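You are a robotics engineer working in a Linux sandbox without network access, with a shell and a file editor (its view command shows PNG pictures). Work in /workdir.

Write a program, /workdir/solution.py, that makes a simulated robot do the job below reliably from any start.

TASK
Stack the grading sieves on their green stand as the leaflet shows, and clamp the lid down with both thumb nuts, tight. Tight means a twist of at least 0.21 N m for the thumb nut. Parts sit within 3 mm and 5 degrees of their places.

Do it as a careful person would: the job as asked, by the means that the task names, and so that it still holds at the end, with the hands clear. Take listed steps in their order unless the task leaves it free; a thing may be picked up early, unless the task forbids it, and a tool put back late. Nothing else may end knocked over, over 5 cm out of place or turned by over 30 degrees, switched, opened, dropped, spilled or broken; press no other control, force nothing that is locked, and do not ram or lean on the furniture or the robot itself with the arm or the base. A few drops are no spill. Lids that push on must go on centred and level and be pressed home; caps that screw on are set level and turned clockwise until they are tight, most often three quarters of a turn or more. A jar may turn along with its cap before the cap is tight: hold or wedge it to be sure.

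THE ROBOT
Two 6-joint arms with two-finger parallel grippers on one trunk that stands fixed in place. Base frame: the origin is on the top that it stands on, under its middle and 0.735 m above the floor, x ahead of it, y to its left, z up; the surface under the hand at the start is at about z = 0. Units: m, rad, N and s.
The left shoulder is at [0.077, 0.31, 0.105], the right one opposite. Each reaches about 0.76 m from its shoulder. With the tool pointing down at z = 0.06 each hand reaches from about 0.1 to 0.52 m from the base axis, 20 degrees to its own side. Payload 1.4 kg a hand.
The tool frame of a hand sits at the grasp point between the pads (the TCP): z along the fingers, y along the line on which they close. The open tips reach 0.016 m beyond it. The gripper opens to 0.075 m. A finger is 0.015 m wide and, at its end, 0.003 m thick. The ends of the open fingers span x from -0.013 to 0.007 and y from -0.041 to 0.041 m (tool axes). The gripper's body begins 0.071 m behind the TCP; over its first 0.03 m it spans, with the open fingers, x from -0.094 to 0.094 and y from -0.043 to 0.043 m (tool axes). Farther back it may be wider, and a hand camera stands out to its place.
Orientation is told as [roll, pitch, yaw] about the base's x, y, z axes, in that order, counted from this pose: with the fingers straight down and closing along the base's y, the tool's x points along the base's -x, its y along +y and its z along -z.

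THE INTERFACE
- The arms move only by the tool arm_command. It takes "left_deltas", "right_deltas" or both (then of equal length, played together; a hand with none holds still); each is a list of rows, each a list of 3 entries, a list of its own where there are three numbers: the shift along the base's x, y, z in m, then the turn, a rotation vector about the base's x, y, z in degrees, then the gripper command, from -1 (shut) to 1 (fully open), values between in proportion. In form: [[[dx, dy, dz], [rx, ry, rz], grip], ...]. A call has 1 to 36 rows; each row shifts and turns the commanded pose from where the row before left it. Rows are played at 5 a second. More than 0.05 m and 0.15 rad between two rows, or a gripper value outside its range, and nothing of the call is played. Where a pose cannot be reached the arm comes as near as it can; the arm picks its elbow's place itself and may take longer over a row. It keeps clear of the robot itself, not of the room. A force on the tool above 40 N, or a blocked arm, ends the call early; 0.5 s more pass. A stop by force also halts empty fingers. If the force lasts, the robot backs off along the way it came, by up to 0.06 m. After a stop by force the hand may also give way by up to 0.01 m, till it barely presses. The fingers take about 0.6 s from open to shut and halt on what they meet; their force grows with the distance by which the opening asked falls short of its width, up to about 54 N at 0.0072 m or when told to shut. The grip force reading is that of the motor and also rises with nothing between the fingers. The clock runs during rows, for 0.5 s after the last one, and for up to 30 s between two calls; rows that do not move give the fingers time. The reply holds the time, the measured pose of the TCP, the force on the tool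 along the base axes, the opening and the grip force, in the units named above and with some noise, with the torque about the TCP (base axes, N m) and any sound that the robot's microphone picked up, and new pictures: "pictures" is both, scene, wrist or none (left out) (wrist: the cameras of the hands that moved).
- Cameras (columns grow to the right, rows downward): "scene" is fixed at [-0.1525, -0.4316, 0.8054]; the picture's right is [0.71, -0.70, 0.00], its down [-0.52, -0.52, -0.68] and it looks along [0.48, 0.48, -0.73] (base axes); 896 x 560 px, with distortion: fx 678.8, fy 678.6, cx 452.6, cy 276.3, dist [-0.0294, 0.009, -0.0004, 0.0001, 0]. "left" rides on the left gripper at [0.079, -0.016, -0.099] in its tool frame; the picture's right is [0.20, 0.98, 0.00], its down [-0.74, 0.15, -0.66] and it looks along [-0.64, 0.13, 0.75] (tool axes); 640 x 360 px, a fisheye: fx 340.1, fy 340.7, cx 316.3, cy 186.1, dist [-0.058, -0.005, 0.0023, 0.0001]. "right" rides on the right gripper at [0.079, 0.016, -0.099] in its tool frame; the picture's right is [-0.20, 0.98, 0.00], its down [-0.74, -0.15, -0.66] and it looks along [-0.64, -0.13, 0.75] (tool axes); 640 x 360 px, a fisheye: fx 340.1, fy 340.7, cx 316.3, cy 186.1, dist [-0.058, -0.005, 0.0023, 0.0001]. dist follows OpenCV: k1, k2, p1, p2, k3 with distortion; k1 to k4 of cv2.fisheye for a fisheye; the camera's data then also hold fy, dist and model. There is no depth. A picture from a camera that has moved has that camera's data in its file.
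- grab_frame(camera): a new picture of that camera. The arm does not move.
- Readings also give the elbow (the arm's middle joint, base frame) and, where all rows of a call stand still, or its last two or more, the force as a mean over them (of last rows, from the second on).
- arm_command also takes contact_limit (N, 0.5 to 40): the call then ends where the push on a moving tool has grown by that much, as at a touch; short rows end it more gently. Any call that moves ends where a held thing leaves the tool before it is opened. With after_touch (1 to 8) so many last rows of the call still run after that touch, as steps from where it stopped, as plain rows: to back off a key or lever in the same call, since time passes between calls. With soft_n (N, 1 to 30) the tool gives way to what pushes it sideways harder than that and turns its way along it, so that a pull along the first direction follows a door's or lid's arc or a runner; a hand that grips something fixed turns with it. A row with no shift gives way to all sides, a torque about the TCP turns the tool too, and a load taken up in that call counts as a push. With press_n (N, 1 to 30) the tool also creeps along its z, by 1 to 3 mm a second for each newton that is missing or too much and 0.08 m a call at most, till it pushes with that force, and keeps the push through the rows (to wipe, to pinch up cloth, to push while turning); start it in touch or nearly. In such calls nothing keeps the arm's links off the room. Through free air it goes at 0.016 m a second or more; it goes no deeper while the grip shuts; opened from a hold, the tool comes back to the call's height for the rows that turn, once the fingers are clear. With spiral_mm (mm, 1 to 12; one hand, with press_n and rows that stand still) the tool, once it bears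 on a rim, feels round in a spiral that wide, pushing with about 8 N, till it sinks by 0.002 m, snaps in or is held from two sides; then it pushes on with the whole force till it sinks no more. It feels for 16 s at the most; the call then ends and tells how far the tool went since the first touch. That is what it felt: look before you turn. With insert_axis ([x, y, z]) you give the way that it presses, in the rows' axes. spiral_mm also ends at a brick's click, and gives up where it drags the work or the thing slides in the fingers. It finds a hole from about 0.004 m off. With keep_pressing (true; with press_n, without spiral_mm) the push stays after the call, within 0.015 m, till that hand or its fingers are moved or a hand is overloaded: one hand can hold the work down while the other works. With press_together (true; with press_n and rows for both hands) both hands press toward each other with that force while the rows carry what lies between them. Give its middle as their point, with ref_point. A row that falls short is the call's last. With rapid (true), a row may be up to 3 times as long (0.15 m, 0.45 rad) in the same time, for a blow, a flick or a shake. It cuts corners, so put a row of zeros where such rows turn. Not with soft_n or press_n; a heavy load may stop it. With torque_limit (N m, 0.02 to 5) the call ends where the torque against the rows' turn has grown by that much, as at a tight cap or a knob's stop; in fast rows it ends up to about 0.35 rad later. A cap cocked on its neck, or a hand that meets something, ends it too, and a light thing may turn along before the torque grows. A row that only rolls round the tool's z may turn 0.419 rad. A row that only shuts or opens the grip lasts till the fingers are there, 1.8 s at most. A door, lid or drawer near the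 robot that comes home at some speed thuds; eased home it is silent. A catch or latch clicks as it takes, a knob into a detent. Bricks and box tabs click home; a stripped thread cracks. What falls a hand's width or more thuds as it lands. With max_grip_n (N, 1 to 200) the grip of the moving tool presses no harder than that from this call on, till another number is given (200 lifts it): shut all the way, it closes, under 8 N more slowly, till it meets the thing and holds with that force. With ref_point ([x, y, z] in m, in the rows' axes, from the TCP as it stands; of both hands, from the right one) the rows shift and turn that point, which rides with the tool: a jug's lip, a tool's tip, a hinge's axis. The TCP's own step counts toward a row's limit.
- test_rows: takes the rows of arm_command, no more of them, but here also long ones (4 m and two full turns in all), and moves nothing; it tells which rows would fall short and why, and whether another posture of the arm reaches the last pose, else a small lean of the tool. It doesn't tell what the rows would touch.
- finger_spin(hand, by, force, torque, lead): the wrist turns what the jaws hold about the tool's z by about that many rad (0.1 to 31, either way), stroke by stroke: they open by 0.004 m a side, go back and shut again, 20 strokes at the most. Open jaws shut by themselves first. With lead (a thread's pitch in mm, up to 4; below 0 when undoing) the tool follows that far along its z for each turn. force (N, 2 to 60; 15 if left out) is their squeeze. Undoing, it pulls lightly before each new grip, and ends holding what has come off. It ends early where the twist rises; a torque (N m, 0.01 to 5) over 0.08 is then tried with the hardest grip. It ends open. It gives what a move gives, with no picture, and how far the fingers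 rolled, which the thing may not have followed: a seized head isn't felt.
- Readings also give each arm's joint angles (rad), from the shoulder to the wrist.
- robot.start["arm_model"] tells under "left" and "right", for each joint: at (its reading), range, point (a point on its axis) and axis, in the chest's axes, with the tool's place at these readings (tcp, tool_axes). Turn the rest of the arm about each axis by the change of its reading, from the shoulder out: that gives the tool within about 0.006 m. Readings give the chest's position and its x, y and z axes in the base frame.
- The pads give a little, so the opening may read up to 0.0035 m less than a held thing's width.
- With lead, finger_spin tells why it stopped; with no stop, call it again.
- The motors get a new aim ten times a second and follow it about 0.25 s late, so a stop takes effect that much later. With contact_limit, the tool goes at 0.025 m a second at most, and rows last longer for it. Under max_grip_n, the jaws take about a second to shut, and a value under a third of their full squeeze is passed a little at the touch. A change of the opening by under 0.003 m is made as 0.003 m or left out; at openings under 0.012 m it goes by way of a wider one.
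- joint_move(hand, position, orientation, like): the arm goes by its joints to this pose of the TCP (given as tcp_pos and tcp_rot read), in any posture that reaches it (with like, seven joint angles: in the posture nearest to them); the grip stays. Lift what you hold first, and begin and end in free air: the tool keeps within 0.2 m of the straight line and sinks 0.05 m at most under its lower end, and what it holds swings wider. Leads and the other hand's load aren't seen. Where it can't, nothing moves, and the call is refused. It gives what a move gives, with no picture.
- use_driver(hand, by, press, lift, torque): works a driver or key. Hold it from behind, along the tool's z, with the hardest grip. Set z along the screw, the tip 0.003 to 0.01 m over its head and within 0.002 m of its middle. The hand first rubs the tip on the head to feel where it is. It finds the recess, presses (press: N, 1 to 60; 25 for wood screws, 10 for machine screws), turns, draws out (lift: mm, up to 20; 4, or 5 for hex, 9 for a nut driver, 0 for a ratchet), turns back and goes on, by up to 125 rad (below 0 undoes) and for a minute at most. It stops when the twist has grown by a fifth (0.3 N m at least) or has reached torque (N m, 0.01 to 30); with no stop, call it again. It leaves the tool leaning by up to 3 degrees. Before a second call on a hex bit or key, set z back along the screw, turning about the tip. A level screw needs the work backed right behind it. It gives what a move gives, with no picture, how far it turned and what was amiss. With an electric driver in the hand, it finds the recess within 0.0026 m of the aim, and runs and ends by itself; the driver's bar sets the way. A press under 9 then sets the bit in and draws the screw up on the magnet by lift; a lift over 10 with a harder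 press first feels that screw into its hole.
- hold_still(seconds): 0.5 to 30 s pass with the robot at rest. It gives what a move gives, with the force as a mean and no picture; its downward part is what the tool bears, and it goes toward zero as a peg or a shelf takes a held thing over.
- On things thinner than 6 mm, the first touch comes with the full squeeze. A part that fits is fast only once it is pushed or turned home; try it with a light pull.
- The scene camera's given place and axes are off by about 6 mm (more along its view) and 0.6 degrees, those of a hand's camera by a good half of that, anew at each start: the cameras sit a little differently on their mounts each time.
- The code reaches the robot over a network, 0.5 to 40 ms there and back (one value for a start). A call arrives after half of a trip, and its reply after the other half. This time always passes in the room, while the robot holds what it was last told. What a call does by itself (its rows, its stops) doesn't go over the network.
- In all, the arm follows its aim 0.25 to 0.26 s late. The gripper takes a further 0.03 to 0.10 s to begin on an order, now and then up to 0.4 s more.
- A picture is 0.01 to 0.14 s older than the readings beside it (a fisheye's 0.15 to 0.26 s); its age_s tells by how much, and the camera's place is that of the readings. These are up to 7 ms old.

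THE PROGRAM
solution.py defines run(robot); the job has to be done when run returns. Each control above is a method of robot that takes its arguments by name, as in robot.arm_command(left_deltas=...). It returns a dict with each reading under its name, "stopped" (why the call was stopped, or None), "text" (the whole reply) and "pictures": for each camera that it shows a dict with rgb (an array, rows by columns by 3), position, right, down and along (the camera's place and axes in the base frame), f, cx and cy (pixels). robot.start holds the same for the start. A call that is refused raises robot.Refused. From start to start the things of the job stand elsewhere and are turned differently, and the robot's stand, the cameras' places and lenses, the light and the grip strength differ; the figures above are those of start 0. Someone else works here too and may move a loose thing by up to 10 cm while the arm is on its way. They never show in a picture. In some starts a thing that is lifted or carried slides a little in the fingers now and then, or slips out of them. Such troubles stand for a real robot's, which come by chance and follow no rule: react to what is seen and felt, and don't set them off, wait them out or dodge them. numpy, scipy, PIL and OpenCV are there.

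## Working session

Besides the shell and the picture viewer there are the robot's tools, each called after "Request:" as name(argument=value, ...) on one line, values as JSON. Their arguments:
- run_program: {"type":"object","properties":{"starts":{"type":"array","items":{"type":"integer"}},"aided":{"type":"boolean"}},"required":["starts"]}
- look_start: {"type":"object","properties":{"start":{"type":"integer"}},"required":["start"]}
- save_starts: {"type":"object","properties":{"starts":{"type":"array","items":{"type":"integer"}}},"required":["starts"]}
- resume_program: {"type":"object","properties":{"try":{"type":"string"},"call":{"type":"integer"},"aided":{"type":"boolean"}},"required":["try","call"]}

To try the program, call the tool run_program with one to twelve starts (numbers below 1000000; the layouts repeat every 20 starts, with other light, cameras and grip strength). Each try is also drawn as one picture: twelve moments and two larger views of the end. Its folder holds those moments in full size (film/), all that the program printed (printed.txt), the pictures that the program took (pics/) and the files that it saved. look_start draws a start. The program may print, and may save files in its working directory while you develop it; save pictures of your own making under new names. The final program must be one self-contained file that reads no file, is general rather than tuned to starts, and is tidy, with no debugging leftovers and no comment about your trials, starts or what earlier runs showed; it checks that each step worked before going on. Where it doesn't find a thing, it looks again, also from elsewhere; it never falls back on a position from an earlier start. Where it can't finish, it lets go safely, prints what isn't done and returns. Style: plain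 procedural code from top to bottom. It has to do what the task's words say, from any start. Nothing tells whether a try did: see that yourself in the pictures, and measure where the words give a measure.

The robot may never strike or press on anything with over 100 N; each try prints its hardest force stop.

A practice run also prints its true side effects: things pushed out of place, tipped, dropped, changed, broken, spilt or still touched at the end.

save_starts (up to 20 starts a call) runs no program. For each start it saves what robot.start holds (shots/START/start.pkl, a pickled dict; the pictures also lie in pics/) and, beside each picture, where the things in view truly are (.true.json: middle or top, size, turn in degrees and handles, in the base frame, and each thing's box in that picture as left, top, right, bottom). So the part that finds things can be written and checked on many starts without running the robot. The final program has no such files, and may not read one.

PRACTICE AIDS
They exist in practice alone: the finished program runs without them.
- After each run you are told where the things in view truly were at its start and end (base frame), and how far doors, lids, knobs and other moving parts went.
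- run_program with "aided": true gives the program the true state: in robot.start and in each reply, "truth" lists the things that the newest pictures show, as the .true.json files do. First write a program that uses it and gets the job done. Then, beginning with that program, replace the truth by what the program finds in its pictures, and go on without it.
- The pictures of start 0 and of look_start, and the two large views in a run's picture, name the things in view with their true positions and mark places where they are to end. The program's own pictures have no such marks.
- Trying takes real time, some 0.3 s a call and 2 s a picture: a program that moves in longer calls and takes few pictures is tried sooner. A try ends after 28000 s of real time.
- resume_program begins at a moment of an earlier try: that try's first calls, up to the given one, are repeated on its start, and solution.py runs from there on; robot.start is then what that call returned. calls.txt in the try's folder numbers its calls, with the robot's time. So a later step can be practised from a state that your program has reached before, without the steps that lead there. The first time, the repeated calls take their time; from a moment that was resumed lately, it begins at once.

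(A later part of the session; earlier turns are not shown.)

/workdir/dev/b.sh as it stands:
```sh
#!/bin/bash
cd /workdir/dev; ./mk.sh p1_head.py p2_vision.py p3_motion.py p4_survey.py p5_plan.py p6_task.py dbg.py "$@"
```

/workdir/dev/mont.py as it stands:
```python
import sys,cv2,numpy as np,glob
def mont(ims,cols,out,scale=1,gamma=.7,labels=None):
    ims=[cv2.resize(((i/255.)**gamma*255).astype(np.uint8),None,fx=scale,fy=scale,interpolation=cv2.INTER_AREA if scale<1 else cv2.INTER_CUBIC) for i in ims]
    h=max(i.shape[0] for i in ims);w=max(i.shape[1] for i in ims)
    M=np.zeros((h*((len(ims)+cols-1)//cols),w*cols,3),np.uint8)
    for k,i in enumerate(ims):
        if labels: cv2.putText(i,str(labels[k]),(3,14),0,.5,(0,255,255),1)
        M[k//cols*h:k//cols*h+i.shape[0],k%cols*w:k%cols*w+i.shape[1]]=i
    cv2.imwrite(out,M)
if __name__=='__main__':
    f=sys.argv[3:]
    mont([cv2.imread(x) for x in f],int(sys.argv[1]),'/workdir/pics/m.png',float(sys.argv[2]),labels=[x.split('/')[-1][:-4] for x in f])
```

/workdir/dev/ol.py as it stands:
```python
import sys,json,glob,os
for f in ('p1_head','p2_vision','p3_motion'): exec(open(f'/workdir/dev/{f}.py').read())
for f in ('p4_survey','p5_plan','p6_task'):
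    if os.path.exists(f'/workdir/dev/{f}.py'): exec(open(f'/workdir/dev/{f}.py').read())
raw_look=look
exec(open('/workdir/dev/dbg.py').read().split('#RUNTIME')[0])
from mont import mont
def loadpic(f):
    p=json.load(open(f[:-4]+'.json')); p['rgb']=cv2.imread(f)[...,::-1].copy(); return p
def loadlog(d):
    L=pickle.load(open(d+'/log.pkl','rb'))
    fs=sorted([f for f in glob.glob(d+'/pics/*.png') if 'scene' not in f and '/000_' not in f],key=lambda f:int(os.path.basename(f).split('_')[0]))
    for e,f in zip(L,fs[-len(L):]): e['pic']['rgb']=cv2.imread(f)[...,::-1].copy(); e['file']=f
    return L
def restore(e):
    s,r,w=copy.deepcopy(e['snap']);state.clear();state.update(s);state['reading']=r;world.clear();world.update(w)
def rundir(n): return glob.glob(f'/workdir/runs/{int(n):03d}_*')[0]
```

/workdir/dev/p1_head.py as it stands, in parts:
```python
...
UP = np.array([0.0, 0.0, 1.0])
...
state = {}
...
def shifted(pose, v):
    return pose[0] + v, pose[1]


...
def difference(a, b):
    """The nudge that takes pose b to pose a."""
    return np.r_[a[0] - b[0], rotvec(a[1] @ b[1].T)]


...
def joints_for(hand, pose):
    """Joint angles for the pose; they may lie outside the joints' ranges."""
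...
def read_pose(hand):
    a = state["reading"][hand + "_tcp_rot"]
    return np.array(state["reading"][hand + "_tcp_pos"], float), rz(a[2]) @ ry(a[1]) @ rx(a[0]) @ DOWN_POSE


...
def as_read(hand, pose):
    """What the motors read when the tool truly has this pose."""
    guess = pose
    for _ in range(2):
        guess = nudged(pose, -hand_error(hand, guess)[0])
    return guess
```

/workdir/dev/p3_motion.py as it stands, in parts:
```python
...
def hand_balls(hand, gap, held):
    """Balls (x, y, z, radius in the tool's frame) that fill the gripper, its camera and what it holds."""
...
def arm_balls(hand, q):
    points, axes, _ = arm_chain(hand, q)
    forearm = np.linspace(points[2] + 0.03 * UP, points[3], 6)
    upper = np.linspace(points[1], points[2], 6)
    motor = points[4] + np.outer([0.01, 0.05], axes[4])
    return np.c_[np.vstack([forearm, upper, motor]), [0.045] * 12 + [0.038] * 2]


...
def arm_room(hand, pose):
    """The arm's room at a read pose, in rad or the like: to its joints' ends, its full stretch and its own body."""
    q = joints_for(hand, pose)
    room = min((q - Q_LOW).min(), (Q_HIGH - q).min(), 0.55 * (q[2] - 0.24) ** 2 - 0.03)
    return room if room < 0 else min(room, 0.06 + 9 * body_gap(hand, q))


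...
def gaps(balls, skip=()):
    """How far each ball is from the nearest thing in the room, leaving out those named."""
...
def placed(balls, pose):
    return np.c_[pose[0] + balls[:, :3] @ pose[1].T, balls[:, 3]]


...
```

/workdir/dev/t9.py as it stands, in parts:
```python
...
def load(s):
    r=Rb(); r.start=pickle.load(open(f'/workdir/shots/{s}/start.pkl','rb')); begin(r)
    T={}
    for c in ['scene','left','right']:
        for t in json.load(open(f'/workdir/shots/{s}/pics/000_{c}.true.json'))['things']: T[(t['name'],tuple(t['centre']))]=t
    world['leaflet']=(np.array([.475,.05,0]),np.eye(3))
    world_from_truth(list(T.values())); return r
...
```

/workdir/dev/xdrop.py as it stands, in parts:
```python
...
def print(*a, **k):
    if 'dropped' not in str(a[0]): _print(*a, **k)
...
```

```bash
cd /workdir/dev && cat > t44.py <<'EOF'
exec(open('ol.py').read())
L=pickle.load(open('/workdir/runs/038_start461/log.pkl','rb'))
for n in (21,24):
    e=L[n]; restore(e); hand='left'; tool=e['tool']
    for dz in (0,-0.025):
        pose=shifted(tool,UP*dz); own=hand_balls(hand,0.036,None); q=joints_for(hand,as_read(hand,pose))
        b=np.vstack([placed(own,pose),arm_balls(hand,q)])
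        g=gaps(b,['medium']); i=np.argsort(g)[:3]
        print(n,dz,np.round(q,2),'room %.2f'%arm_room(hand,as_read(hand,pose)),[(np.round(own[j]*1e3).tolist() if j<len(own) else 'arm%d'%(j-len(own)), np.round(b[j,:3]*1e3).tolist(), round(float(g[j])*1e3,1)) for j in i])
    print('  lag',np.round(difference(read_pose(hand),state['aim'][hand])*1e3,1), state['reading']['left_contact_force'])
EOF
python3 t44.py; awk '$2>172 && $2<194' ../runs/038_start461/calls.txt | tr '\n' ';'
```

```text
21 0 [-1.18  0.76  1.05  0.83  0.03  0.15] room 0.33 [([4.0, 20.0, 12.0, 3.0], [266.0, -188.0, 53.0], 40.5), ([4.0, -20.0, 12.0, 3.0], [231.0, -207.0, 54.0], 41.8), ([2.0, 21.0, 4.0, 5.0], [266.0, -185.0, 60.0], 46.4)]
21 -0.025 [-1.18  0.76  1.14  0.73  0.03  0.16] room 0.41 [([4.0, 20.0, 12.0, 3.0], [266.0, -188.0, 28.0], 15.5), ([4.0, -20.0, 12.0, 3.0], [231.0, -207.0, 29.0], 16.8), ([2.0, 21.0, 4.0, 5.0], [266.0, -185.0, 35.0], 21.4)]
  lag [-0.2 -0.3 -5.5 12.4  3.8 -0.6] [0.0, -1.3, 0.6]
24 0 [-1.23  0.71  1.09  0.89  0.24  0.5 ] room 0.37 [('arm1', [142.0, 71.0, 329.0], 43.9), ([4.0, 20.0, 12.0, 3.0], [251.0, -167.0, 57.0], 44.9), ([4.0, -20.0, 12.0, 3.0], [225.0, -198.0, 57.0], 45.3)]
24 -0.025 [-1.23  0.72  1.18  0.79  0.24  0.51] room 0.46 [([4.0, 20.0, 12.0, 3.0], [251.0, -167.0, 32.0], 19.9), ([4.0, -20.0, 12.0, 3.0], [225.0, -198.0, 32.0], 20.3), ([2.0, 21.0, 4.0, 5.0], [250.0, -165.0, 40.0], 25.9)]
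  lag [ 0.9  0.3 -3.4  6.3  4.5  1.4] [0.4, -0.8, 0.1]
117 173.9 s arm_command;118 174.9 s hold_still;119 174.9 s grab_frame;120 176.3 s arm_command;121 177.2 s arm_command;122 178.2 s arm_command;123 179.2 s hold_still;124 179.2 s grab_frame;125 180.7 s arm_command;126 181.7 s arm_command;127 182.6 s arm_command;128 183.5 s arm_command;129 184.4 s arm_command;130 185.3 s arm_command;131 186.2 s arm_command;132 187.2 s arm_command;133 188.1 s arm_command;134 188.8 s arm_command;135 190.3 s arm_command;136 192.1 s arm_command;137 192.1 s grab_frame;
```

```bash
cd /workdir/dev && python3 final.py && cp ../solution.py keep/final_v3.py && grep -n "#" ../solution.py | grep -v "^[0-9]*:# ---" ; grep -n "open(\|pickle\|truth\|note(\|imwrite\|imread" ../solution.py
```

```text
unused top: ['run'] twice: []
1851 lines, longest 127 over 130: 0
21:# Sizes of the parts; heights are above the table.
35:FIRM_TWIST, FULL_TWIST = 0.34, 0.6  # N m; well above the 0.21 asked for, since the joints' friction blurs the reading
269:# An edge is an array with a row for each point: place (3), tangent (3), outward direction (3), the change of the
270:# features on going outward (3; zeros for any change), and the radius by which the edge is rounded (1).
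494:# A thing's pose has its origin in the middle of its foot; world["things"] holds those that are not in a hand.
948:# A view is a picture whose camera pose is known: {"cam", "eye", "mask"}.
1192:# A plan is a dict: its rating, the hand, the grip (the tool's pose in the thing's frame) and the tool's axes at the goal.
```

Request:
run_program(starts=[500,501,502,503,504,505,506,507,508,509,510,511])

```text
start 500: the program ran to its end; ended at 807 s after 550 calls; force stops 0; side effects: none; picture: runs/039_start500/film.png
truly, at the start (base frame, m): catch pan middle [0.281, -0.074, 0.03], turned -90.0 degrees; fine sieve middle [0.303, 0.426, 0.03], turned 32.0 degrees; medium sieve middle [0.337, -0.286, 0.03], turned 20.0 degrees; coarse sieve middle [0.281, 0.266, 0.03], turned -90.0 degrees; clamp lid middle [0.441, -0.109, 0.03], turned -78.0 degrees; thumb nut middle [0.488, 0.386, 0.018], turned 18.0 degrees; thumb nut middle [0.389, 0.248, 0.018], turned -149.0 degrees; sieve work board middle [0.351, 0.096, 0.005], turned -90.0 degrees; sieve stand middle [0.391, 0.096, 0.101], turned -90.0 degrees; sieve leaflet middle [0.626, 0.029, 0.133], turned -89.0 degrees
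truly, at the end (base frame, m): catch pan middle [0.392, 0.096, 0.048], turned -61.0 degrees; fine sieve middle [0.392, 0.096, 0.082], turned -71.0 degrees; medium sieve middle [0.392, 0.095, 0.116], turned 32.0 degrees; coarse sieve middle [0.392, 0.096, 0.15], turned -162.0 degrees; clamp lid middle [0.391, 0.096, 0.183], turned -90.0 degrees; thumb nut middle [0.391, 0.166, 0.189], turned 59.0 degrees; thumb nut middle [0.391, 0.026, 0.189], turned 99.0 degrees
The first nut took a twist of 0.75 N m.
The second nut took a twist of 0.61 N m.
The first nut took a twist of 0.66 N m.
The second nut took a twist of 0.60 N m.
The grader is stacked and both nuts are tight.

start 501: the program ran to its end; ended at 879 s after 591 calls; force stops 0; side effects: none; picture: runs/039_start501/film.png
truly, at the start (base frame, m): catch pan middle [0.231, -0.024, 0.03], turned -90.0 degrees; fine sieve middle [0.251, 0.475, 0.03], turned 134.0 degrees; medium sieve middle [0.219, -0.218, 0.03], turned 130.0 degrees; coarse sieve middle [0.231, 0.316, 0.03], turned -90.0 degrees; clamp lid middle [0.391, -0.059, 0.03], turned -78.0 degrees; thumb nut middle [0.236, 0.17, 0.018], turned -46.0 degrees; thumb nut middle [0.459, 0.309, 0.014], turned 84.0 degrees; sieve stand middle [0.341, 0.146, 0.101], turned -90.0 degrees; sieve work board middle [0.301, 0.146, 0.005], turned -90.0 degrees; sieve leaflet middle [0.571, 0.015, 0.133], turned -90.0 degrees
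truly, at the end (base frame, m): catch pan middle [0.342, 0.146, 0.048], turned -63.0 degrees; fine sieve middle [0.342, 0.146, 0.082], turned -59.0 degrees; medium sieve middle [0.342, 0.146, 0.116], turned -170.0 degrees; coarse sieve middle [0.341, 0.146, 0.15], turned -159.0 degrees; clamp lid middle [0.34, 0.146, 0.183], turned -90.0 degrees; thumb nut middle [0.341, 0.076, 0.189], turned -135.0 degrees; thumb nut middle [0.341, 0.216, 0.189], turned -17.0 degrees; sieve work board middle [0.301, 0.146, 0.005], turned -90.0 degrees; sieve stand middle [0.341, 0.146, 0.101], turned -90.0 degrees
The first nut took a twist of 0.74 N m.
The second nut took a twist of 0.76 N m.
The first nut took a twist of 0.66 N m.
The second nut took a twist of 0.67 N m.
The grader is stacked and both nuts are tight.

start 502: the program ran to its end; ended at 803 s after 528 calls; force stops 0; side effects: none; picture: runs/039_start502/film.png
truly, at the start (base frame, m): catch pan middle [0.231, -0.124, 0.03], turned -90.0 degrees; fine sieve middle [0.348, 0.376, 0.03], turned -95.0 degrees; medium sieve middle [0.24, -0.263, 0.03], turned 142.0 degrees; coarse sieve middle [0.231, 0.216, 0.03], turned -90.0 degrees; clamp lid middle [0.391, -0.159, 0.03], turned -78.0 degrees; thumb nut middle [0.23, 0.132, 0.018], turned -145.0 degrees; thumb nut middle [0.491, 0.232, 0.009], turned -175.0 degrees; sieve leaflet middle [0.571, -0.107, 0.133], turned -89.0 degrees; sieve stand middle [0.341, 0.046, 0.101], turned -90.0 degrees; sieve work board middle [0.301, 0.046, 0.005], turned -90.0 degrees
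truly, at the end (base frame, m): catch pan middle [0.342, 0.047, 0.048], turned -37.0 degrees; fine sieve middle [0.343, 0.047, 0.082], turned -155.0 degrees; medium sieve middle [0.343, 0.046, 0.116], turned -176.0 degrees; coarse sieve middle [0.342, 0.046, 0.15], turned -172.0 degrees; clamp lid middle [0.342, 0.045, 0.183], turned -90.0 degrees; thumb nut middle [0.341, -0.024, 0.189], turned -173.0 degrees; thumb nut middle [0.341, 0.116, 0.189], turned 175.0 degrees
Trying again: the medium is not where it was.
The first nut took a twist of 0.60 N m.
The second nut took a twist of 0.67 N m.
The first nut took a twist of 0.61 N m.
The second nut took a twist of 0.62 N m.
The grader is stacked and both nuts are tight.

start 503: the program ran to its end; ended at 784 s after 534 calls; force stops 0; side effects: none; picture: runs/039_start503/film.png
truly, at the start (base frame, m): catch pan middle [0.231, 0.026, 0.03], turned -90.0 degrees; fine sieve middle [0.381, 0.522, 0.03], turned 115.0 degrees; medium sieve middle [0.241, -0.105, 0.03], turned 95.0 degrees; coarse sieve middle [0.231, 0.366, 0.03], turned -90.0 degrees; clamp lid middle [0.36, -0.058, 0.03], turned 89.0 degrees; thumb nut middle [0.239, 0.485, 0.018], turned -177.0 degrees; thumb nut middle [0.425, 0.365, 0.018], turned 148.0 degrees; sieve work board middle [0.301, 0.196, 0.005], turned -90.0 degrees; sieve stand middle [0.341, 0.196, 0.101], turned -90.0 degrees
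truly, at the end (base frame, m): catch pan middle [0.341, 0.196, 0.048], turned -62.0 degrees; fine sieve middle [0.342, 0.196, 0.082], turned -27.0 degrees; medium sieve middle [0.343, 0.196, 0.116], turned 154.0 degrees; coarse sieve middle [0.342, 0.196, 0.15], turned -94.0 degrees; clamp lid middle [0.342, 0.196, 0.183], turned 90.0 degrees; thumb nut middle [0.34, 0.126, 0.189], turned 39.0 degrees; thumb nut middle [0.341, 0.266, 0.189], turned 149.0 degrees; sieve work board middle [0.301, 0.196, 0.005], turned -90.0 degrees; sieve stand middle [0.341, 0.196, 0.101], turned -90.0 degrees
The first nut took a twist of 0.55 N m.
The second nut took a twist of 0.57 N m.
The first nut took a twist of 0.57 N m.
The second nut took a twist of 0.65 N m.
The grader is stacked and both nuts are tight.

start 504: the program ran to its end; ended at 786 s after 537 calls; force stops 0; side effects: none; picture: runs/039_start504/film.png
truly, at the start (base frame, m): catch pan middle [0.231, 0.026, 0.03], turned -90.0 degrees; fine sieve middle [0.324, 0.563, 0.03], turned 55.0 degrees; medium sieve middle [0.257, -0.203, 0.03], turned 117.0 degrees; coarse sieve middle [0.231, 0.366, 0.03], turned -90.0 degrees; clamp lid middle [0.391, -0.009, 0.03], turned -78.0 degrees; thumb nut middle [0.439, 0.486, 0.018], turned 94.0 degrees; thumb nut middle [0.384, 0.324, 0.018], turned -34.0 degrees; sieve work board middle [0.301, 0.196, 0.005], turned -90.0 degrees; sieve stand middle [0.341, 0.196, 0.101], turned -90.0 degrees; sieve leaflet middle [0.57, 0.048, 0.133], turned -90.0 degrees
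truly, at the end (base frame, m): catch pan middle [0.342, 0.196, 0.048], turned -103.0 degrees; fine sieve middle [0.343, 0.196, 0.082], turned -27.0 degrees; medium sieve middle [0.343, 0.195, 0.116], turned 156.0 degrees; coarse sieve middle [0.342, 0.195, 0.15], turned -117.0 degrees; clamp lid middle [0.341, 0.195, 0.183], turned -90.0 degrees; thumb nut middle [0.341, 0.126, 0.189], turned -16.0 degrees; thumb nut middle [0.341, 0.266, 0.189], turned -39.0 degrees; sieve work board middle [0.301, 0.196, 0.005], turned -90.0 degrees; sieve stand middle [0.341, 0.196, 0.101], turned -90.0 degrees
Trying again: the first nut is not where it was.
The first nut took a twist of 0.54 N m.
The second nut took a twist of 0.61 N m.
The first nut took a twist of 0.64 N m.
The second nut took a twist of 0.66 N m.
The grader is stacked and both nuts are tight.

start 505: the program ran to its end; ended at 825 s after 564 calls; force stops 0; side effects: none; picture: runs/039_start505/film.png
truly, at the start (base frame, m): catch pan middle [0.231, -0.024, 0.03], turned -90.0 degrees; fine sieve middle [0.387, 0.463, 0.03], turned -170.0 degrees; medium sieve middle [0.21, -0.208, 0.03], turned 111.0 degrees; coarse sieve middle [0.231, 0.316, 0.03], turned -90.0 degrees; clamp lid middle [0.391, -0.059, 0.03], turned -78.0 degrees; thumb nut middle [0.342, 0.347, 0.018], turned -168.0 degrees; thumb nut middle [0.435, 0.198, 0.018], turned 103.0 degrees; sieve stand middle [0.341, 0.146, 0.101], turned -90.0 degrees; sieve work board middle [0.301, 0.146, 0.005], turned -90.0 degrees; sieve leaflet middle [0.574, 0.03, 0.133], turned -91.0 degrees
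truly, at the end (base frame, m): catch pan middle [0.342, 0.146, 0.048], turned -62.0 degrees; fine sieve middle [0.342, 0.146, 0.082], turned 126.0 degrees; medium sieve middle [0.341, 0.147, 0.116], turned 92.0 degrees; coarse sieve middle [0.341, 0.147, 0.15], turned 162.0 degrees; clamp lid middle [0.341, 0.147, 0.183], turned -90.0 degrees; thumb nut middle [0.342, 0.217, 0.189], turned 140.0 degrees; thumb nut middle [0.341, 0.077, 0.189], turned 59.0 degrees; sieve work board middle [0.301, 0.146, 0.005], turned -90.0 degrees; sieve stand middle [0.341, 0.147, 0.101], turned -90.0 degrees
Trying again: the coarse is not where it was.
The first nut took a twist of 0.62 N m.
The second nut took a twist of 0.60 N m.
The first nut took a twist of 0.73 N m.
The second nut took a twist of 0.55 N m.
The grader is stacked and both nuts are tight.

start 506: the program ran to its end; ended at 828 s after 577 calls; force stops 0; side effects: none; picture: runs/039_start506/film.png
truly, at the start (base frame, m): catch pan middle [0.287, -0.092, 0.03], turned 74.0 degrees; fine sieve middle [0.341, 0.42, 0.03], turned 40.0 degrees; medium sieve middle [0.287, -0.261, 0.03], turned 64.0 degrees; coarse sieve middle [0.324, 0.253, 0.03], turned -89.0 degrees; clamp lid middle [0.441, -0.109, 0.03], turned -78.0 degrees; thumb nut middle [0.453, 0.373, 0.018], turned 72.0 degrees; thumb nut middle [0.556, 0.266, 0.009], turned 62.0 degrees; sieve leaflet middle [0.625, -0.032, 0.133], turned -91.0 degrees; sieve work board middle [0.351, 0.096, 0.005], turned -90.0 degrees; sieve stand middle [0.391, 0.096, 0.101], turned -90.0 degrees
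truly, at the end (base frame, m): catch pan middle [0.392, 0.095, 0.048], turned 103.0 degrees; fine sieve middle [0.392, 0.096, 0.082], turned -22.0 degrees; medium sieve middle [0.392, 0.096, 0.116], turned 158.0 degrees; coarse sieve middle [0.392, 0.097, 0.15], turned -71.0 degrees; clamp lid middle [0.391, 0.097, 0.183], turned -90.0 degrees; thumb nut middle [0.391, 0.026, 0.189], turned 67.0 degrees; thumb nut middle [0.391, 0.166, 0.189], turned 38.0 degrees
Trying again: the left arm did not get there (stopped in row 6 (left hand): the held thing left the tool; the commanded pose is now the measured one).
The first nut took a twist of 0.65 N m.
The second nut took a twist of 0.58 N m.
The first nut took a twist of 0.63 N m.
The second nut took a twist of 0.72 N m.
The grader is stacked and both nuts are tight.

start 507: the program ran to its end; ended at 1037 s after 725 calls; force stops 0; side effects: none; picture: runs/039_start507/film.png
truly, at the start (base frame, m): catch pan middle [0.305, -0.083, 0.03], turned 88.0 degrees; fine sieve middle [0.382, 0.432, 0.03], turned 178.0 degrees; medium sieve middle [0.262, -0.253, 0.03], turned 156.0 degrees; coarse sieve middle [0.317, 0.292, 0.03], turned -65.0 degrees; clamp lid middle [0.441, -0.109, 0.03], turned -78.0 degrees; thumb nut middle [0.294, 0.121, 0.018], turned -29.0 degrees; thumb nut middle [0.509, 0.239, 0.013], turned 118.0 degrees; sieve stand middle [0.391, 0.096, 0.101], turned -90.0 degrees; sieve work board middle [0.351, 0.096, 0.005], turned -90.0 degrees; sieve leaflet middle [0.621, -0.008, 0.133], turned -89.0 degrees
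truly, at the end (base frame, m): catch pan middle [0.392, 0.096, 0.048], turned 106.0 degrees; fine sieve middle [0.393, 0.096, 0.082], turned 117.0 degrees; medium sieve middle [0.392, 0.096, 0.116], turned -102.0 degrees; coarse sieve middle [0.391, 0.096, 0.15], turned -117.0 degrees; clamp lid middle [0.391, 0.096, 0.183], turned -90.0 degrees; thumb nut middle [0.391, 0.166, 0.189], turned 3.0 degrees; thumb nut middle [0.391, 0.026, 0.189], turned 43.0 degrees
The first nut took a twist of 0.57 N m.
The second nut took a twist of 0.67 N m.
The first nut took a twist of 0.56 N m.
The second nut took a twist of 0.62 N m.
The grader is stacked and both nuts are tight.

start 508: the program ran to its end; ended at 752 s after 522 calls; force stops 0; side effects: none; picture: runs/039_start508/film.png
truly, at the start (base frame, m): catch pan middle [0.236, -0.057, 0.03], turned -76.0 degrees; fine sieve middle [0.338, 0.513, 0.03], turned -154.0 degrees; medium sieve middle [0.298, -0.253, 0.03], turned 52.0 degrees; coarse sieve middle [0.231, 0.316, 0.03], turned -90.0 degrees; clamp lid middle [0.391, -0.059, 0.03], turned -78.0 degrees; thumb nut middle [0.429, 0.375, 0.018], turned -8.0 degrees; thumb nut middle [0.495, 0.291, 0.009], turned -93.0 degrees; sieve work board middle [0.301, 0.146, 0.005], turned -90.0 degrees; sieve stand middle [0.341, 0.146, 0.101], turned -90.0 degrees; sieve leaflet middle [0.569, 0.046, 0.133], turned -89.0 degrees
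truly, at the end (base frame, m): catch pan middle [0.342, 0.145, 0.048], turned -48.0 degrees; fine sieve middle [0.343, 0.146, 0.082], turned 134.0 degrees; medium sieve middle [0.343, 0.147, 0.116], turned 100.0 degrees; coarse sieve middle [0.342, 0.147, 0.15], turned -163.0 degrees; clamp lid middle [0.341, 0.147, 0.183], turned -90.0 degrees; thumb nut middle [0.341, 0.076, 0.189], turned -119.0 degrees; thumb nut middle [0.342, 0.216, 0.189], turned -49.0 degrees; sieve work board middle [0.301, 0.146, 0.005], turned -90.0 degrees; sieve stand middle [0.341, 0.146, 0.101], turned -90.0 degrees
The first nut took a twist of 0.60 N m.
The second nut took a twist of 0.67 N m.
The first nut took a twist of 0.62 N m.
The second nut took a twist of 0.62 N m.
The grader is stacked and both nuts are tight.

start 509: the program ran to its end; ended at 867 s after 583 calls; force stops 0; side effects: none; picture: runs/039_start509/film.png
truly, at the start (base frame, m): catch pan middle [0.245, -0.137, 0.03], turned 170.0 degrees; fine sieve middle [0.256, 0.41, 0.03], turned -31.0 degrees; medium sieve middle [0.269, -0.329, 0.03], turned 86.0 degrees; coarse sieve middle [0.274, 0.208, 0.03], turned 2.0 degrees; clamp lid middle [0.391, -0.159, 0.03], turned -78.0 degrees; thumb nut middle [0.412, 0.297, 0.018], turned 96.0 degrees; thumb nut middle [0.459, 0.231, 0.013], turned -23.0 degrees; sieve stand middle [0.341, 0.046, 0.101], turned -90.0 degrees; sieve leaflet middle [0.566, -0.074, 0.133], turned -90.0 degrees; sieve work board middle [0.301, 0.046, 0.005], turned -90.0 degrees
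truly, at the end (base frame, m): catch pan middle [0.342, 0.047, 0.048], turned -129.0 degrees; fine sieve middle [0.342, 0.047, 0.082], turned -163.0 degrees; medium sieve middle [0.342, 0.047, 0.116], turned -153.0 degrees; coarse sieve middle [0.342, 0.047, 0.15], turned 31.0 degrees; clamp lid middle [0.341, 0.046, 0.183], turned -90.0 degrees; thumb nut middle [0.341, -0.023, 0.189], turned -60.0 degrees; thumb nut middle [0.341, 0.117, 0.189], turned -91.0 degrees
The first nut took a twist of 0.65 N m.
The second nut took a twist of 0.60 N m.
The first nut took a twist of 0.69 N m.
The second nut took a twist of 0.66 N m.
The grader is stacked and both nuts are tight.

start 510: the program ran to its end; ended at 772 s after 534 calls; force stops 0; side effects: none; picture: runs/039_start510/film.png
truly, at the start (base frame, m): catch pan middle [0.281, -0.074, 0.03], turned -90.0 degrees; fine sieve middle [0.413, 0.415, 0.03], turned -88.0 degrees; medium sieve middle [0.286, -0.203, 0.03], turned -74.0 degrees; coarse sieve middle [0.281, 0.266, 0.03], turned -90.0 degrees; clamp lid middle [0.441, -0.109, 0.03], turned -78.0 degrees; thumb nut middle [0.405, 0.308, 0.018], turned 83.0 degrees; thumb nut middle [0.41, 0.217, 0.018], turned -13.0 degrees; sieve stand middle [0.391, 0.096, 0.101], turned -90.0 degrees; sieve work board middle [0.351, 0.096, 0.005], turned -90.0 degrees; sieve leaflet middle [0.617, -0.04, 0.133], turned -90.0 degrees
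truly, at the end (base frame, m): catch pan middle [0.392, 0.097, 0.048], turned -6.0 degrees; fine sieve middle [0.391, 0.098, 0.082], turned -152.0 degrees; medium sieve middle [0.391, 0.098, 0.116], turned -47.0 degrees; coarse sieve middle [0.391, 0.097, 0.15], turned -163.0 degrees; clamp lid middle [0.391, 0.097, 0.183], turned -91.0 degrees; thumb nut middle [0.391, 0.026, 0.189], turned -35.0 degrees; thumb nut middle [0.391, 0.166, 0.189], turned 66.0 degrees
The first nut took a twist of 0.62 N m.
The second nut took a twist of 0.72 N m.
The first nut took a twist of 0.63 N m.
The second nut took a twist of 0.61 N m.
The grader is stacked and both nuts are tight.

start 511: the program ran to its end; ended at 796 s after 516 calls; force stops 0; side effects: none; picture: runs/039_start511/film.png
truly, at the start (base frame, m): catch pan middle [0.244, -0.027, 0.03], turned 85.0 degrees; fine sieve middle [0.443, 0.373, 0.03], turned -96.0 degrees; medium sieve middle [0.263, -0.223, 0.03], turned -174.0 degrees; coarse sieve middle [0.231, 0.316, 0.03], turned -90.0 degrees; clamp lid middle [0.391, -0.059, 0.03], turned -78.0 degrees; thumb nut middle [0.313, 0.306, 0.018], turned -169.0 degrees; thumb nut middle [0.386, 0.28, 0.018], turned -5.0 degrees; sieve stand middle [0.341, 0.146, 0.101], turned -90.0 degrees; sieve work board middle [0.301, 0.146, 0.005], turned -90.0 degrees; sieve leaflet middle [0.573, 0.044, 0.133], turned -90.0 degrees
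truly, at the end (base frame, m): catch pan middle [0.342, 0.146, 0.048], turned 103.0 degrees; fine sieve middle [0.343, 0.145, 0.082], turned -148.0 degrees; medium sieve middle [0.342, 0.146, 0.116], turned -114.0 degrees; coarse sieve middle [0.341, 0.146, 0.15], turned -99.0 degrees; clamp lid middle [0.34, 0.146, 0.183], turned -90.0 degrees; thumb nut middle [0.341, 0.076, 0.189], turned 159.0 degrees; thumb nut middle [0.342, 0.216, 0.189], turned -20.0 degrees; sieve work board middle [0.301, 0.146, 0.005], turned -90.0 degrees; sieve stand middle [0.341, 0.146, 0.101], turned -90.0 degrees
Trying again: the pan is not where it was.
The first nut took a twist of 0.58 N m.
The second nut took a twist of 0.51 N m.
The first nut took a twist of 0.65 N m.
The second nut took a twist of 0.61 N m.
The grader is stacked and both nuts are tight.
```

View /workdir/runs/039_start507/film.png

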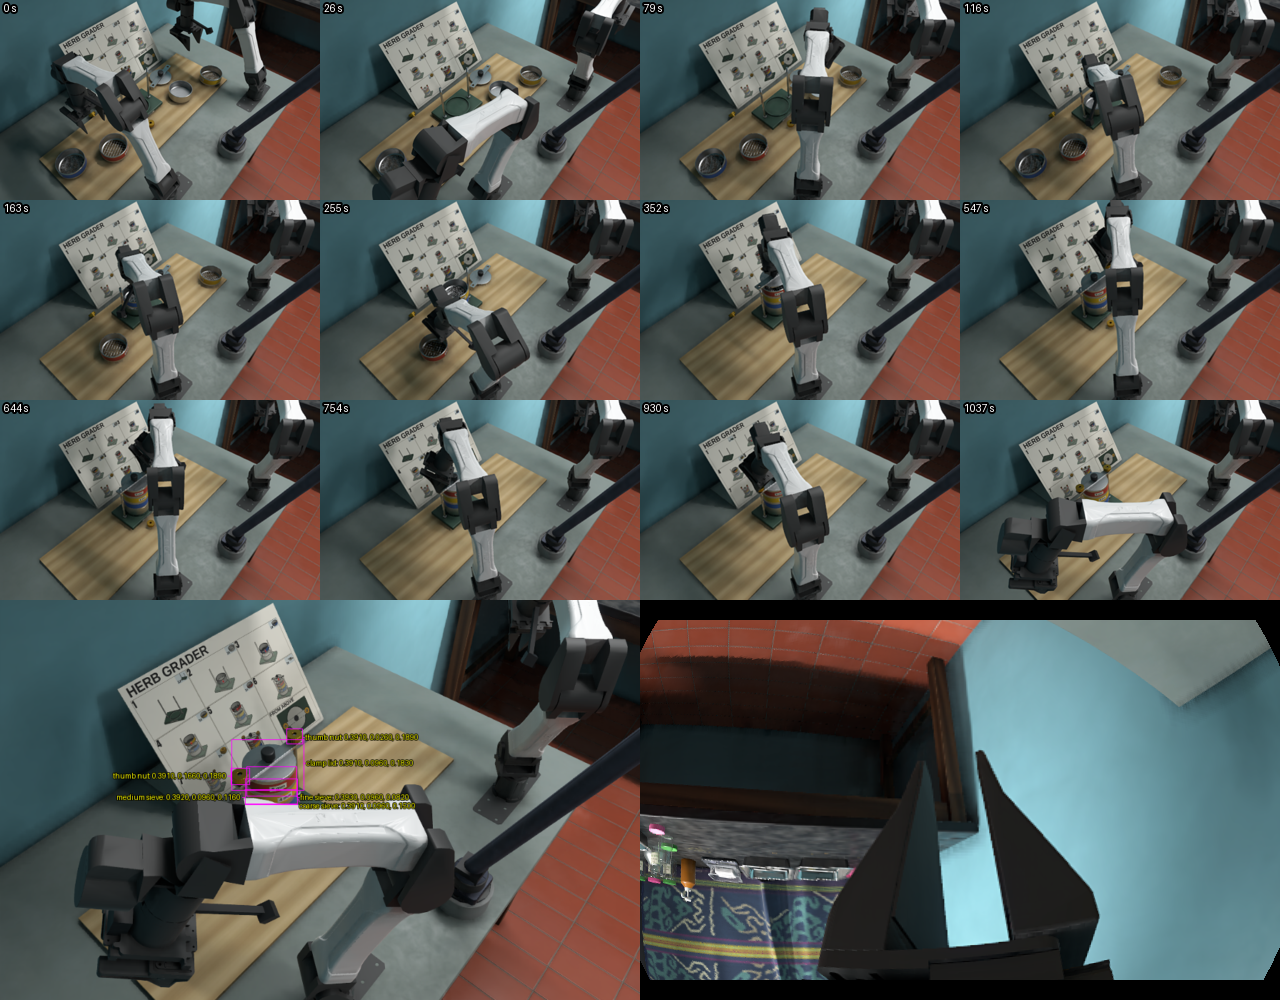

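Request:
run_program(starts=[512,513,514,515,516,517,518,519])

```text
start 512: the program ran to its end; ended at 676 s after 473 calls; force stops 0; side effects: none; picture: runs/040_start512/film.png
truly, at the start (base frame, m): catch pan middle [0.231, 0.026, 0.03], turned -90.0 degrees; fine sieve middle [0.404, 0.519, 0.03], turned 138.0 degrees; medium sieve middle [0.269, -0.202, 0.03], turned -63.0 degrees; coarse sieve middle [0.229, 0.466, 0.03], turned 75.0 degrees; clamp lid middle [0.391, -0.009, 0.03], turned -78.0 degrees; thumb nut middle [0.358, 0.394, 0.018], turned 2.0 degrees; thumb nut middle [0.461, 0.355, 0.01], turned 28.0 degrees; sieve work board middle [0.301, 0.196, 0.005], turned -90.0 degrees; sieve stand middle [0.341, 0.196, 0.101], turned -90.0 degrees; sieve leaflet middle [0.573, 0.075, 0.133], turned -91.0 degrees
truly, at the end (base frame, m): catch pan middle [0.342, 0.196, 0.048], turned -106.0 degrees; fine sieve middle [0.342, 0.196, 0.082], turned 17.0 degrees; medium sieve middle [0.342, 0.196, 0.116], turned -15.0 degrees; coarse sieve middle [0.341, 0.196, 0.15], turned -27.0 degrees; clamp lid middle [0.341, 0.196, 0.183], turned -90.0 degrees; thumb nut middle [0.341, 0.126, 0.191], turned -106.0 degrees; thumb nut middle [0.476, 0.359, 0.015], turned 93.0 degrees; sieve work board middle [0.301, 0.196, 0.005], turned -90.0 degrees; sieve stand middle [0.341, 0.196, 0.101], turned -90.0 degrees
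Trying again: the left arm did not get there (stopped in row 6 (left hand): the held thing left the tool; the commanded pose is now the measured one).
Trying again: the second nut is not where it was.
Trying again: the second nut is not where it was.
Trying again: the second nut is not where it was.
Trying again: the second nut is not where it was.
Trying again: the second nut is nowhere to be seen.
Trying again: the second nut is not where it was.
Trying again: the second nut is not where it was.
Trying again: the second nut is not where it was.
Trying again: the second nut is not where it was.
Trying again: the second nut is not where it was.
Trying again: the second nut is not where it was.
Stopped because the second nut is not where it was. Not done: clamp the lid with both nuts.

start 513: the program ran to its end; ended at 864 s after 610 calls; force stops 0; side effects: none; picture: runs/040_start513/film.png
truly, at the start (base frame, m): catch pan middle [0.281, 0.026, 0.03], turned -90.0 degrees; fine sieve middle [0.41, 0.505, 0.03], turned 101.0 degrees; medium sieve middle [0.289, -0.17, 0.03], turned -122.0 degrees; coarse sieve middle [0.347, 0.354, 0.03], turned -88.0 degrees; clamp lid middle [0.441, -0.009, 0.03], turned -78.0 degrees; thumb nut middle [0.294, 0.124, 0.018], turned -121.0 degrees; thumb nut middle [0.518, 0.359, 0.015], turned -91.0 degrees; sieve work board middle [0.351, 0.196, 0.005], turned -90.0 degrees; sieve stand middle [0.391, 0.196, 0.101], turned -90.0 degrees; sieve leaflet middle [0.62, -0.002, 0.133], turned -89.0 degrees
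truly, at the end (base frame, m): catch pan middle [0.392, 0.196, 0.048], turned -61.0 degrees; fine sieve middle [0.391, 0.196, 0.082], turned 17.0 degrees; medium sieve middle [0.392, 0.196, 0.116], turned -73.0 degrees; coarse sieve middle [0.391, 0.197, 0.15], turned -89.0 degrees; clamp lid middle [0.391, 0.196, 0.183], turned -90.0 degrees; thumb nut middle [0.39, 0.126, 0.189], turned 130.0 degrees; thumb nut middle [0.391, 0.266, 0.189], turned 171.0 degrees; sieve work board middle [0.351, 0.196, 0.005], turned -90.0 degrees; sieve stand middle [0.391, 0.196, 0.101], turned -90.0 degrees
Trying again: the second nut is not where it was.
The first nut took a twist of 0.54 N m.
The second nut took a twist of 0.59 N m.
The first nut took a twist of 0.57 N m.
The second nut took a twist of 0.60 N m.
The grader is stacked and both nuts are tight.

start 514: the program ran to its end; ended at 864 s after 594 calls; force stops 0; side effects: none; picture: runs/040_start514/film.png
truly, at the start (base frame, m): catch pan middle [0.281, -0.074, 0.03], turned -90.0 degrees; fine sieve middle [0.366, 0.436, 0.03], turned -30.0 degrees; medium sieve middle [0.266, -0.246, 0.03], turned -107.0 degrees; coarse sieve middle [0.281, 0.266, 0.03], turned -90.0 degrees; clamp lid middle [0.441, -0.109, 0.03], turned -78.0 degrees; thumb nut middle [0.366, 0.333, 0.018], turned 51.0 degrees; thumb nut middle [0.497, 0.266, 0.018], turned 80.0 degrees; sieve stand middle [0.391, 0.096, 0.101], turned -90.0 degrees; sieve work board middle [0.351, 0.096, 0.005], turned -90.0 degrees; sieve leaflet middle [0.616, -0.024, 0.133], turned -90.0 degrees
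truly, at the end (base frame, m): catch pan middle [0.392, 0.096, 0.048], turned -72.0 degrees; fine sieve middle [0.393, 0.096, 0.082], turned -101.0 degrees; medium sieve middle [0.393, 0.096, 0.116], turned -15.0 degrees; coarse sieve middle [0.393, 0.096, 0.15], turned -151.0 degrees; clamp lid middle [0.392, 0.095, 0.183], turned -90.0 degrees; thumb nut middle [0.391, 0.166, 0.189], turned -9.0 degrees; thumb nut middle [0.391, 0.026, 0.189], turned 34.0 degrees
Trying again: the lid is not where it was.
The first nut took a twist of 0.61 N m.
The second nut took a twist of 0.61 N m.
The first nut took a twist of 0.60 N m.
The second nut took a twist of 0.65 N m.
The grader is stacked and both nuts are tight.

start 515: the program ran to its end; ended at 740 s after 505 calls; force stops 0; side effects: none; picture: runs/040_start515/film.png
truly, at the start (base frame, m): catch pan middle [0.231, -0.024, 0.03], turned -90.0 degrees; fine sieve middle [0.396, 0.502, 0.03], turned 169.0 degrees; medium sieve middle [0.236, -0.2, 0.03], turned 171.0 degrees; coarse sieve middle [0.233, 0.332, 0.03], turned 120.0 degrees; clamp lid middle [0.391, -0.059, 0.03], turned -78.0 degrees; thumb nut middle [0.247, 0.438, 0.018], turned 172.0 degrees; thumb nut middle [0.376, 0.301, 0.018], turned -90.0 degrees; sieve leaflet middle [0.574, 0.021, 0.133], turned -91.0 degrees; sieve work board middle [0.301, 0.146, 0.005], turned -90.0 degrees; sieve stand middle [0.341, 0.146, 0.101], turned -90.0 degrees
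truly, at the end (base frame, m): catch pan middle [0.342, 0.146, 0.048], turned -68.0 degrees; fine sieve middle [0.343, 0.147, 0.082], turned 36.0 degrees; medium sieve middle [0.342, 0.147, 0.116], turned -131.0 degrees; coarse sieve middle [0.342, 0.147, 0.15], turned 38.0 degrees; clamp lid middle [0.341, 0.146, 0.183], turned -90.0 degrees; thumb nut middle [0.341, 0.076, 0.189], turned 21.0 degrees; thumb nut middle [0.342, 0.216, 0.189], turned -75.0 degrees; sieve work board middle [0.301, 0.146, 0.005], turned -90.0 degrees; sieve stand middle [0.341, 0.146, 0.101], turned -90.0 degrees
The first nut took a twist of 0.63 N m.
The second nut took a twist of 0.72 N m.
The first nut took a twist of 0.68 N m.
The second nut took a twist of 0.64 N m.
The grader is stacked and both nuts are tight.

start 516: the program ran to its end; ended at 832 s after 560 calls; force stops 0; side effects: none; picture: runs/040_start516/film.png
truly, at the start (base frame, m): catch pan middle [0.281, -0.024, 0.03], turned -90.0 degrees; fine sieve middle [0.424, 0.472, 0.03], turned 78.0 degrees; medium sieve middle [0.346, -0.164, 0.03], turned -90.0 degrees; coarse sieve middle [0.281, 0.316, 0.03], turned -90.0 degrees; clamp lid middle [0.441, -0.059, 0.03], turned -78.0 degrees; thumb nut middle [0.292, 0.471, 0.018], turned -86.0 degrees; thumb nut middle [0.57, 0.314, 0.009], turned 75.0 degrees; sieve work board middle [0.351, 0.146, 0.005], turned -90.0 degrees; sieve stand middle [0.391, 0.146, 0.101], turned -90.0 degrees; sieve leaflet middle [0.624, 0.026, 0.133], turned -90.0 degrees
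truly, at the end (base frame, m): catch pan middle [0.391, 0.145, 0.048], turned -162.0 degrees; fine sieve middle [0.391, 0.146, 0.082], turned -55.0 degrees; medium sieve middle [0.391, 0.147, 0.116], turned -63.0 degrees; coarse sieve middle [0.391, 0.146, 0.15], turned -152.0 degrees; clamp lid middle [0.391, 0.146, 0.183], turned -90.0 degrees; thumb nut middle [0.391, 0.076, 0.189], turned 125.0 degrees; thumb nut middle [0.391, 0.216, 0.189], turned 72.0 degrees; sieve work board middle [0.351, 0.146, 0.005], turned -90.0 degrees; sieve stand middle [0.391, 0.146, 0.101], turned -90.0 degrees
Trying again: the pan is not where it was.
The first nut took a twist of 0.63 N m.
The second nut took a twist of 0.69 N m.
The first nut took a twist of 0.62 N m.
The second nut took a twist of 0.70 N m.
The grader is stacked and both nuts are tight.

start 517: the program ran to its end; ended at 830 s after 564 calls; force stops 0; side effects: none; picture: runs/040_start517/film.png
truly, at the start (base frame, m): catch pan middle [0.231, -0.124, 0.03], turned -90.0 degrees; fine sieve middle [0.358, 0.394, 0.03], turned -84.0 degrees; medium sieve middle [0.296, -0.264, 0.03], turned -90.0 degrees; coarse sieve middle [0.264, 0.227, 0.03], turned -122.0 degrees; clamp lid middle [0.391, -0.159, 0.03], turned -78.0 degrees; thumb nut middle [0.461, 0.245, 0.01], turned 48.0 degrees; thumb nut middle [0.441, 0.152, 0.018], turned 93.0 degrees; sieve stand middle [0.341, 0.046, 0.101], turned -90.0 degrees; sieve leaflet middle [0.572, -0.084, 0.133], turned -91.0 degrees; sieve work board middle [0.301, 0.046, 0.005], turned -90.0 degrees
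truly, at the end (base frame, m): catch pan middle [0.342, 0.047, 0.048], turned -39.0 degrees; fine sieve middle [0.343, 0.047, 0.082], turned -146.0 degrees; medium sieve middle [0.343, 0.046, 0.116], turned -55.0 degrees; coarse sieve middle [0.342, 0.046, 0.15], turned -104.0 degrees; clamp lid middle [0.342, 0.045, 0.183], turned -90.0 degrees; thumb nut middle [0.342, 0.116, 0.189], turned 30.0 degrees; thumb nut middle [0.341, -0.024, 0.189], turned 7.0 degrees
Trying again: the medium is not where it was.
The first nut took a twist of 0.57 N m.
The second nut took a twist of 0.61 N m.
The first nut took a twist of 0.60 N m.
The second nut took a twist of 0.69 N m.
The grader is stacked and both nuts are tight.

start 518: the program ran to its end; ended at 856 s after 585 calls; force stops 0; side effects: none; picture: runs/040_start518/film.png
truly, at the start (base frame, m): catch pan middle [0.231, -0.124, 0.03], turned -90.0 degrees; fine sieve middle [0.256, 0.404, 0.03], turned -165.0 degrees; medium sieve middle [0.219, -0.269, 0.03], turned -165.0 degrees; coarse sieve middle [0.231, 0.216, 0.03], turned -90.0 degrees; clamp lid middle [0.391, -0.159, 0.03], turned -78.0 degrees; thumb nut middle [0.406, 0.378, 0.018], turned 24.0 degrees; thumb nut middle [0.461, 0.218, 0.01], turned 117.0 degrees; sieve stand middle [0.341, 0.046, 0.101], turned -90.0 degrees; sieve leaflet middle [0.566, -0.074, 0.133], turned -90.0 degrees; sieve work board middle [0.301, 0.046, 0.005], turned -90.0 degrees
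truly, at the end (base frame, m): catch pan middle [0.342, 0.047, 0.048], turned -26.0 degrees; fine sieve middle [0.342, 0.047, 0.082], turned 12.0 degrees; medium sieve middle [0.342, 0.047, 0.116], turned -41.0 degrees; coarse sieve middle [0.342, 0.046, 0.15], turned -162.0 degrees; clamp lid middle [0.342, 0.045, 0.183], turned -90.0 degrees; thumb nut middle [0.341, -0.024, 0.189], turned -119.0 degrees; thumb nut middle [0.341, 0.116, 0.189], turned 115.0 degrees
The first nut took a twist of 0.68 N m.
The second nut took a twist of 0.66 N m.
The first nut took a twist of 0.62 N m.
The second nut took a twist of 0.65 N m.
The grader is stacked and both nuts are tight.

start 519: the program ran to its end; ended at 776 s after 533 calls; force stops 0; side effects: none; picture: runs/040_start519/film.png
truly, at the start (base frame, m): catch pan middle [0.281, -0.074, 0.03], turned -90.0 degrees; fine sieve middle [0.295, 0.422, 0.03], turned -92.0 degrees; medium sieve middle [0.272, -0.252, 0.03], turned 20.0 degrees; coarse sieve middle [0.326, 0.287, 0.03], turned -128.0 degrees; clamp lid middle [0.441, -0.109, 0.03], turned -78.0 degrees; thumb nut middle [0.476, 0.38, 0.018], turned 126.0 degrees; thumb nut middle [0.458, 0.238, 0.018], turned -76.0 degrees; sieve leaflet middle [0.623, -0.015, 0.133], turned -92.0 degrees; sieve work board middle [0.351, 0.096, 0.005], turned -90.0 degrees; sieve stand middle [0.391, 0.096, 0.101], turned -90.0 degrees
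truly, at the end (base frame, m): catch pan middle [0.392, 0.097, 0.048], turned -63.0 degrees; fine sieve middle [0.392, 0.097, 0.082], turned -143.0 degrees; medium sieve middle [0.392, 0.097, 0.116], turned 124.0 degrees; coarse sieve middle [0.391, 0.097, 0.15], turned -130.0 degrees; clamp lid middle [0.391, 0.097, 0.183], turned -91.0 degrees; thumb nut middle [0.391, 0.166, 0.189], turned 65.0 degrees; thumb nut middle [0.391, 0.026, 0.189], turned -82.0 degrees
The first nut took a twist of 0.56 N m.
The second nut took a twist of 0.65 N m.
The first nut took a twist of 0.61 N m.
The second nut took a twist of 0.75 N m.
The grader is stacked and both nuts are tight.
```

```bash
cd /workdir/runs/040_start512; ls pics/*.png | tail -44 | xargs -n1 basename | tr '\n' ' '; cd /workdir; python3 dev/mont.py 4 0.7 $(ls runs/040_start512/pics/*left.png runs/040_start512/pics/*right.png | sort | tail -26 | sed -n '1,8p;23,26p')
```

```text
384_scene.png 387_left.png 390_left.png 391_scene.png 394_left.png 397_left.png 401_left.png 402_scene.png 405_left.png 408_left.png 411_left.png 414_left.png 417_left.png 422_right.png 426_left.png 430_right.png 435_left.png 439_right.png 443_right.png 446_right.png 452_left.png 458_right.png 462_right.png 463_scene.png 468_left.png 471_left.png 472_scene.png 475_left.png 478_left.png 479_scene.png 482_left.png 485_left.png 486_scene.png 489_left.png 492_left.png 493_scene.png 496_left.png 499_left.png 500_scene.png 503_left.png 506_left.png 507_scene.png 510_left.png 514_left.png 
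```

View /workdir/pics/m.png

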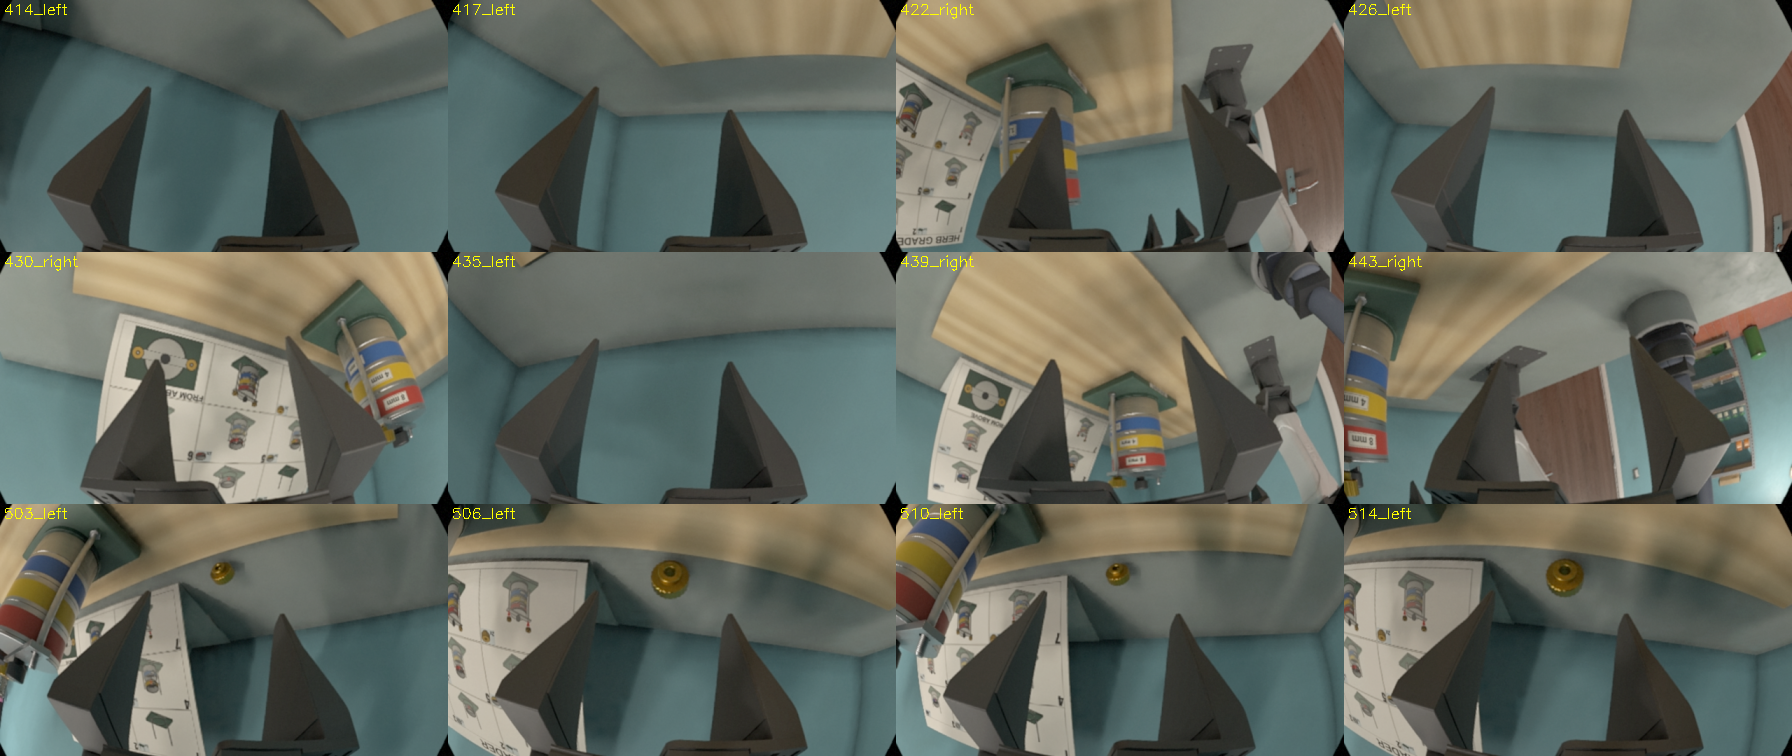

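```bash
cd /workdir/dev && ./b.sh; grep -c . ../runs/040_start512/calls.txt
```

```text
473
```

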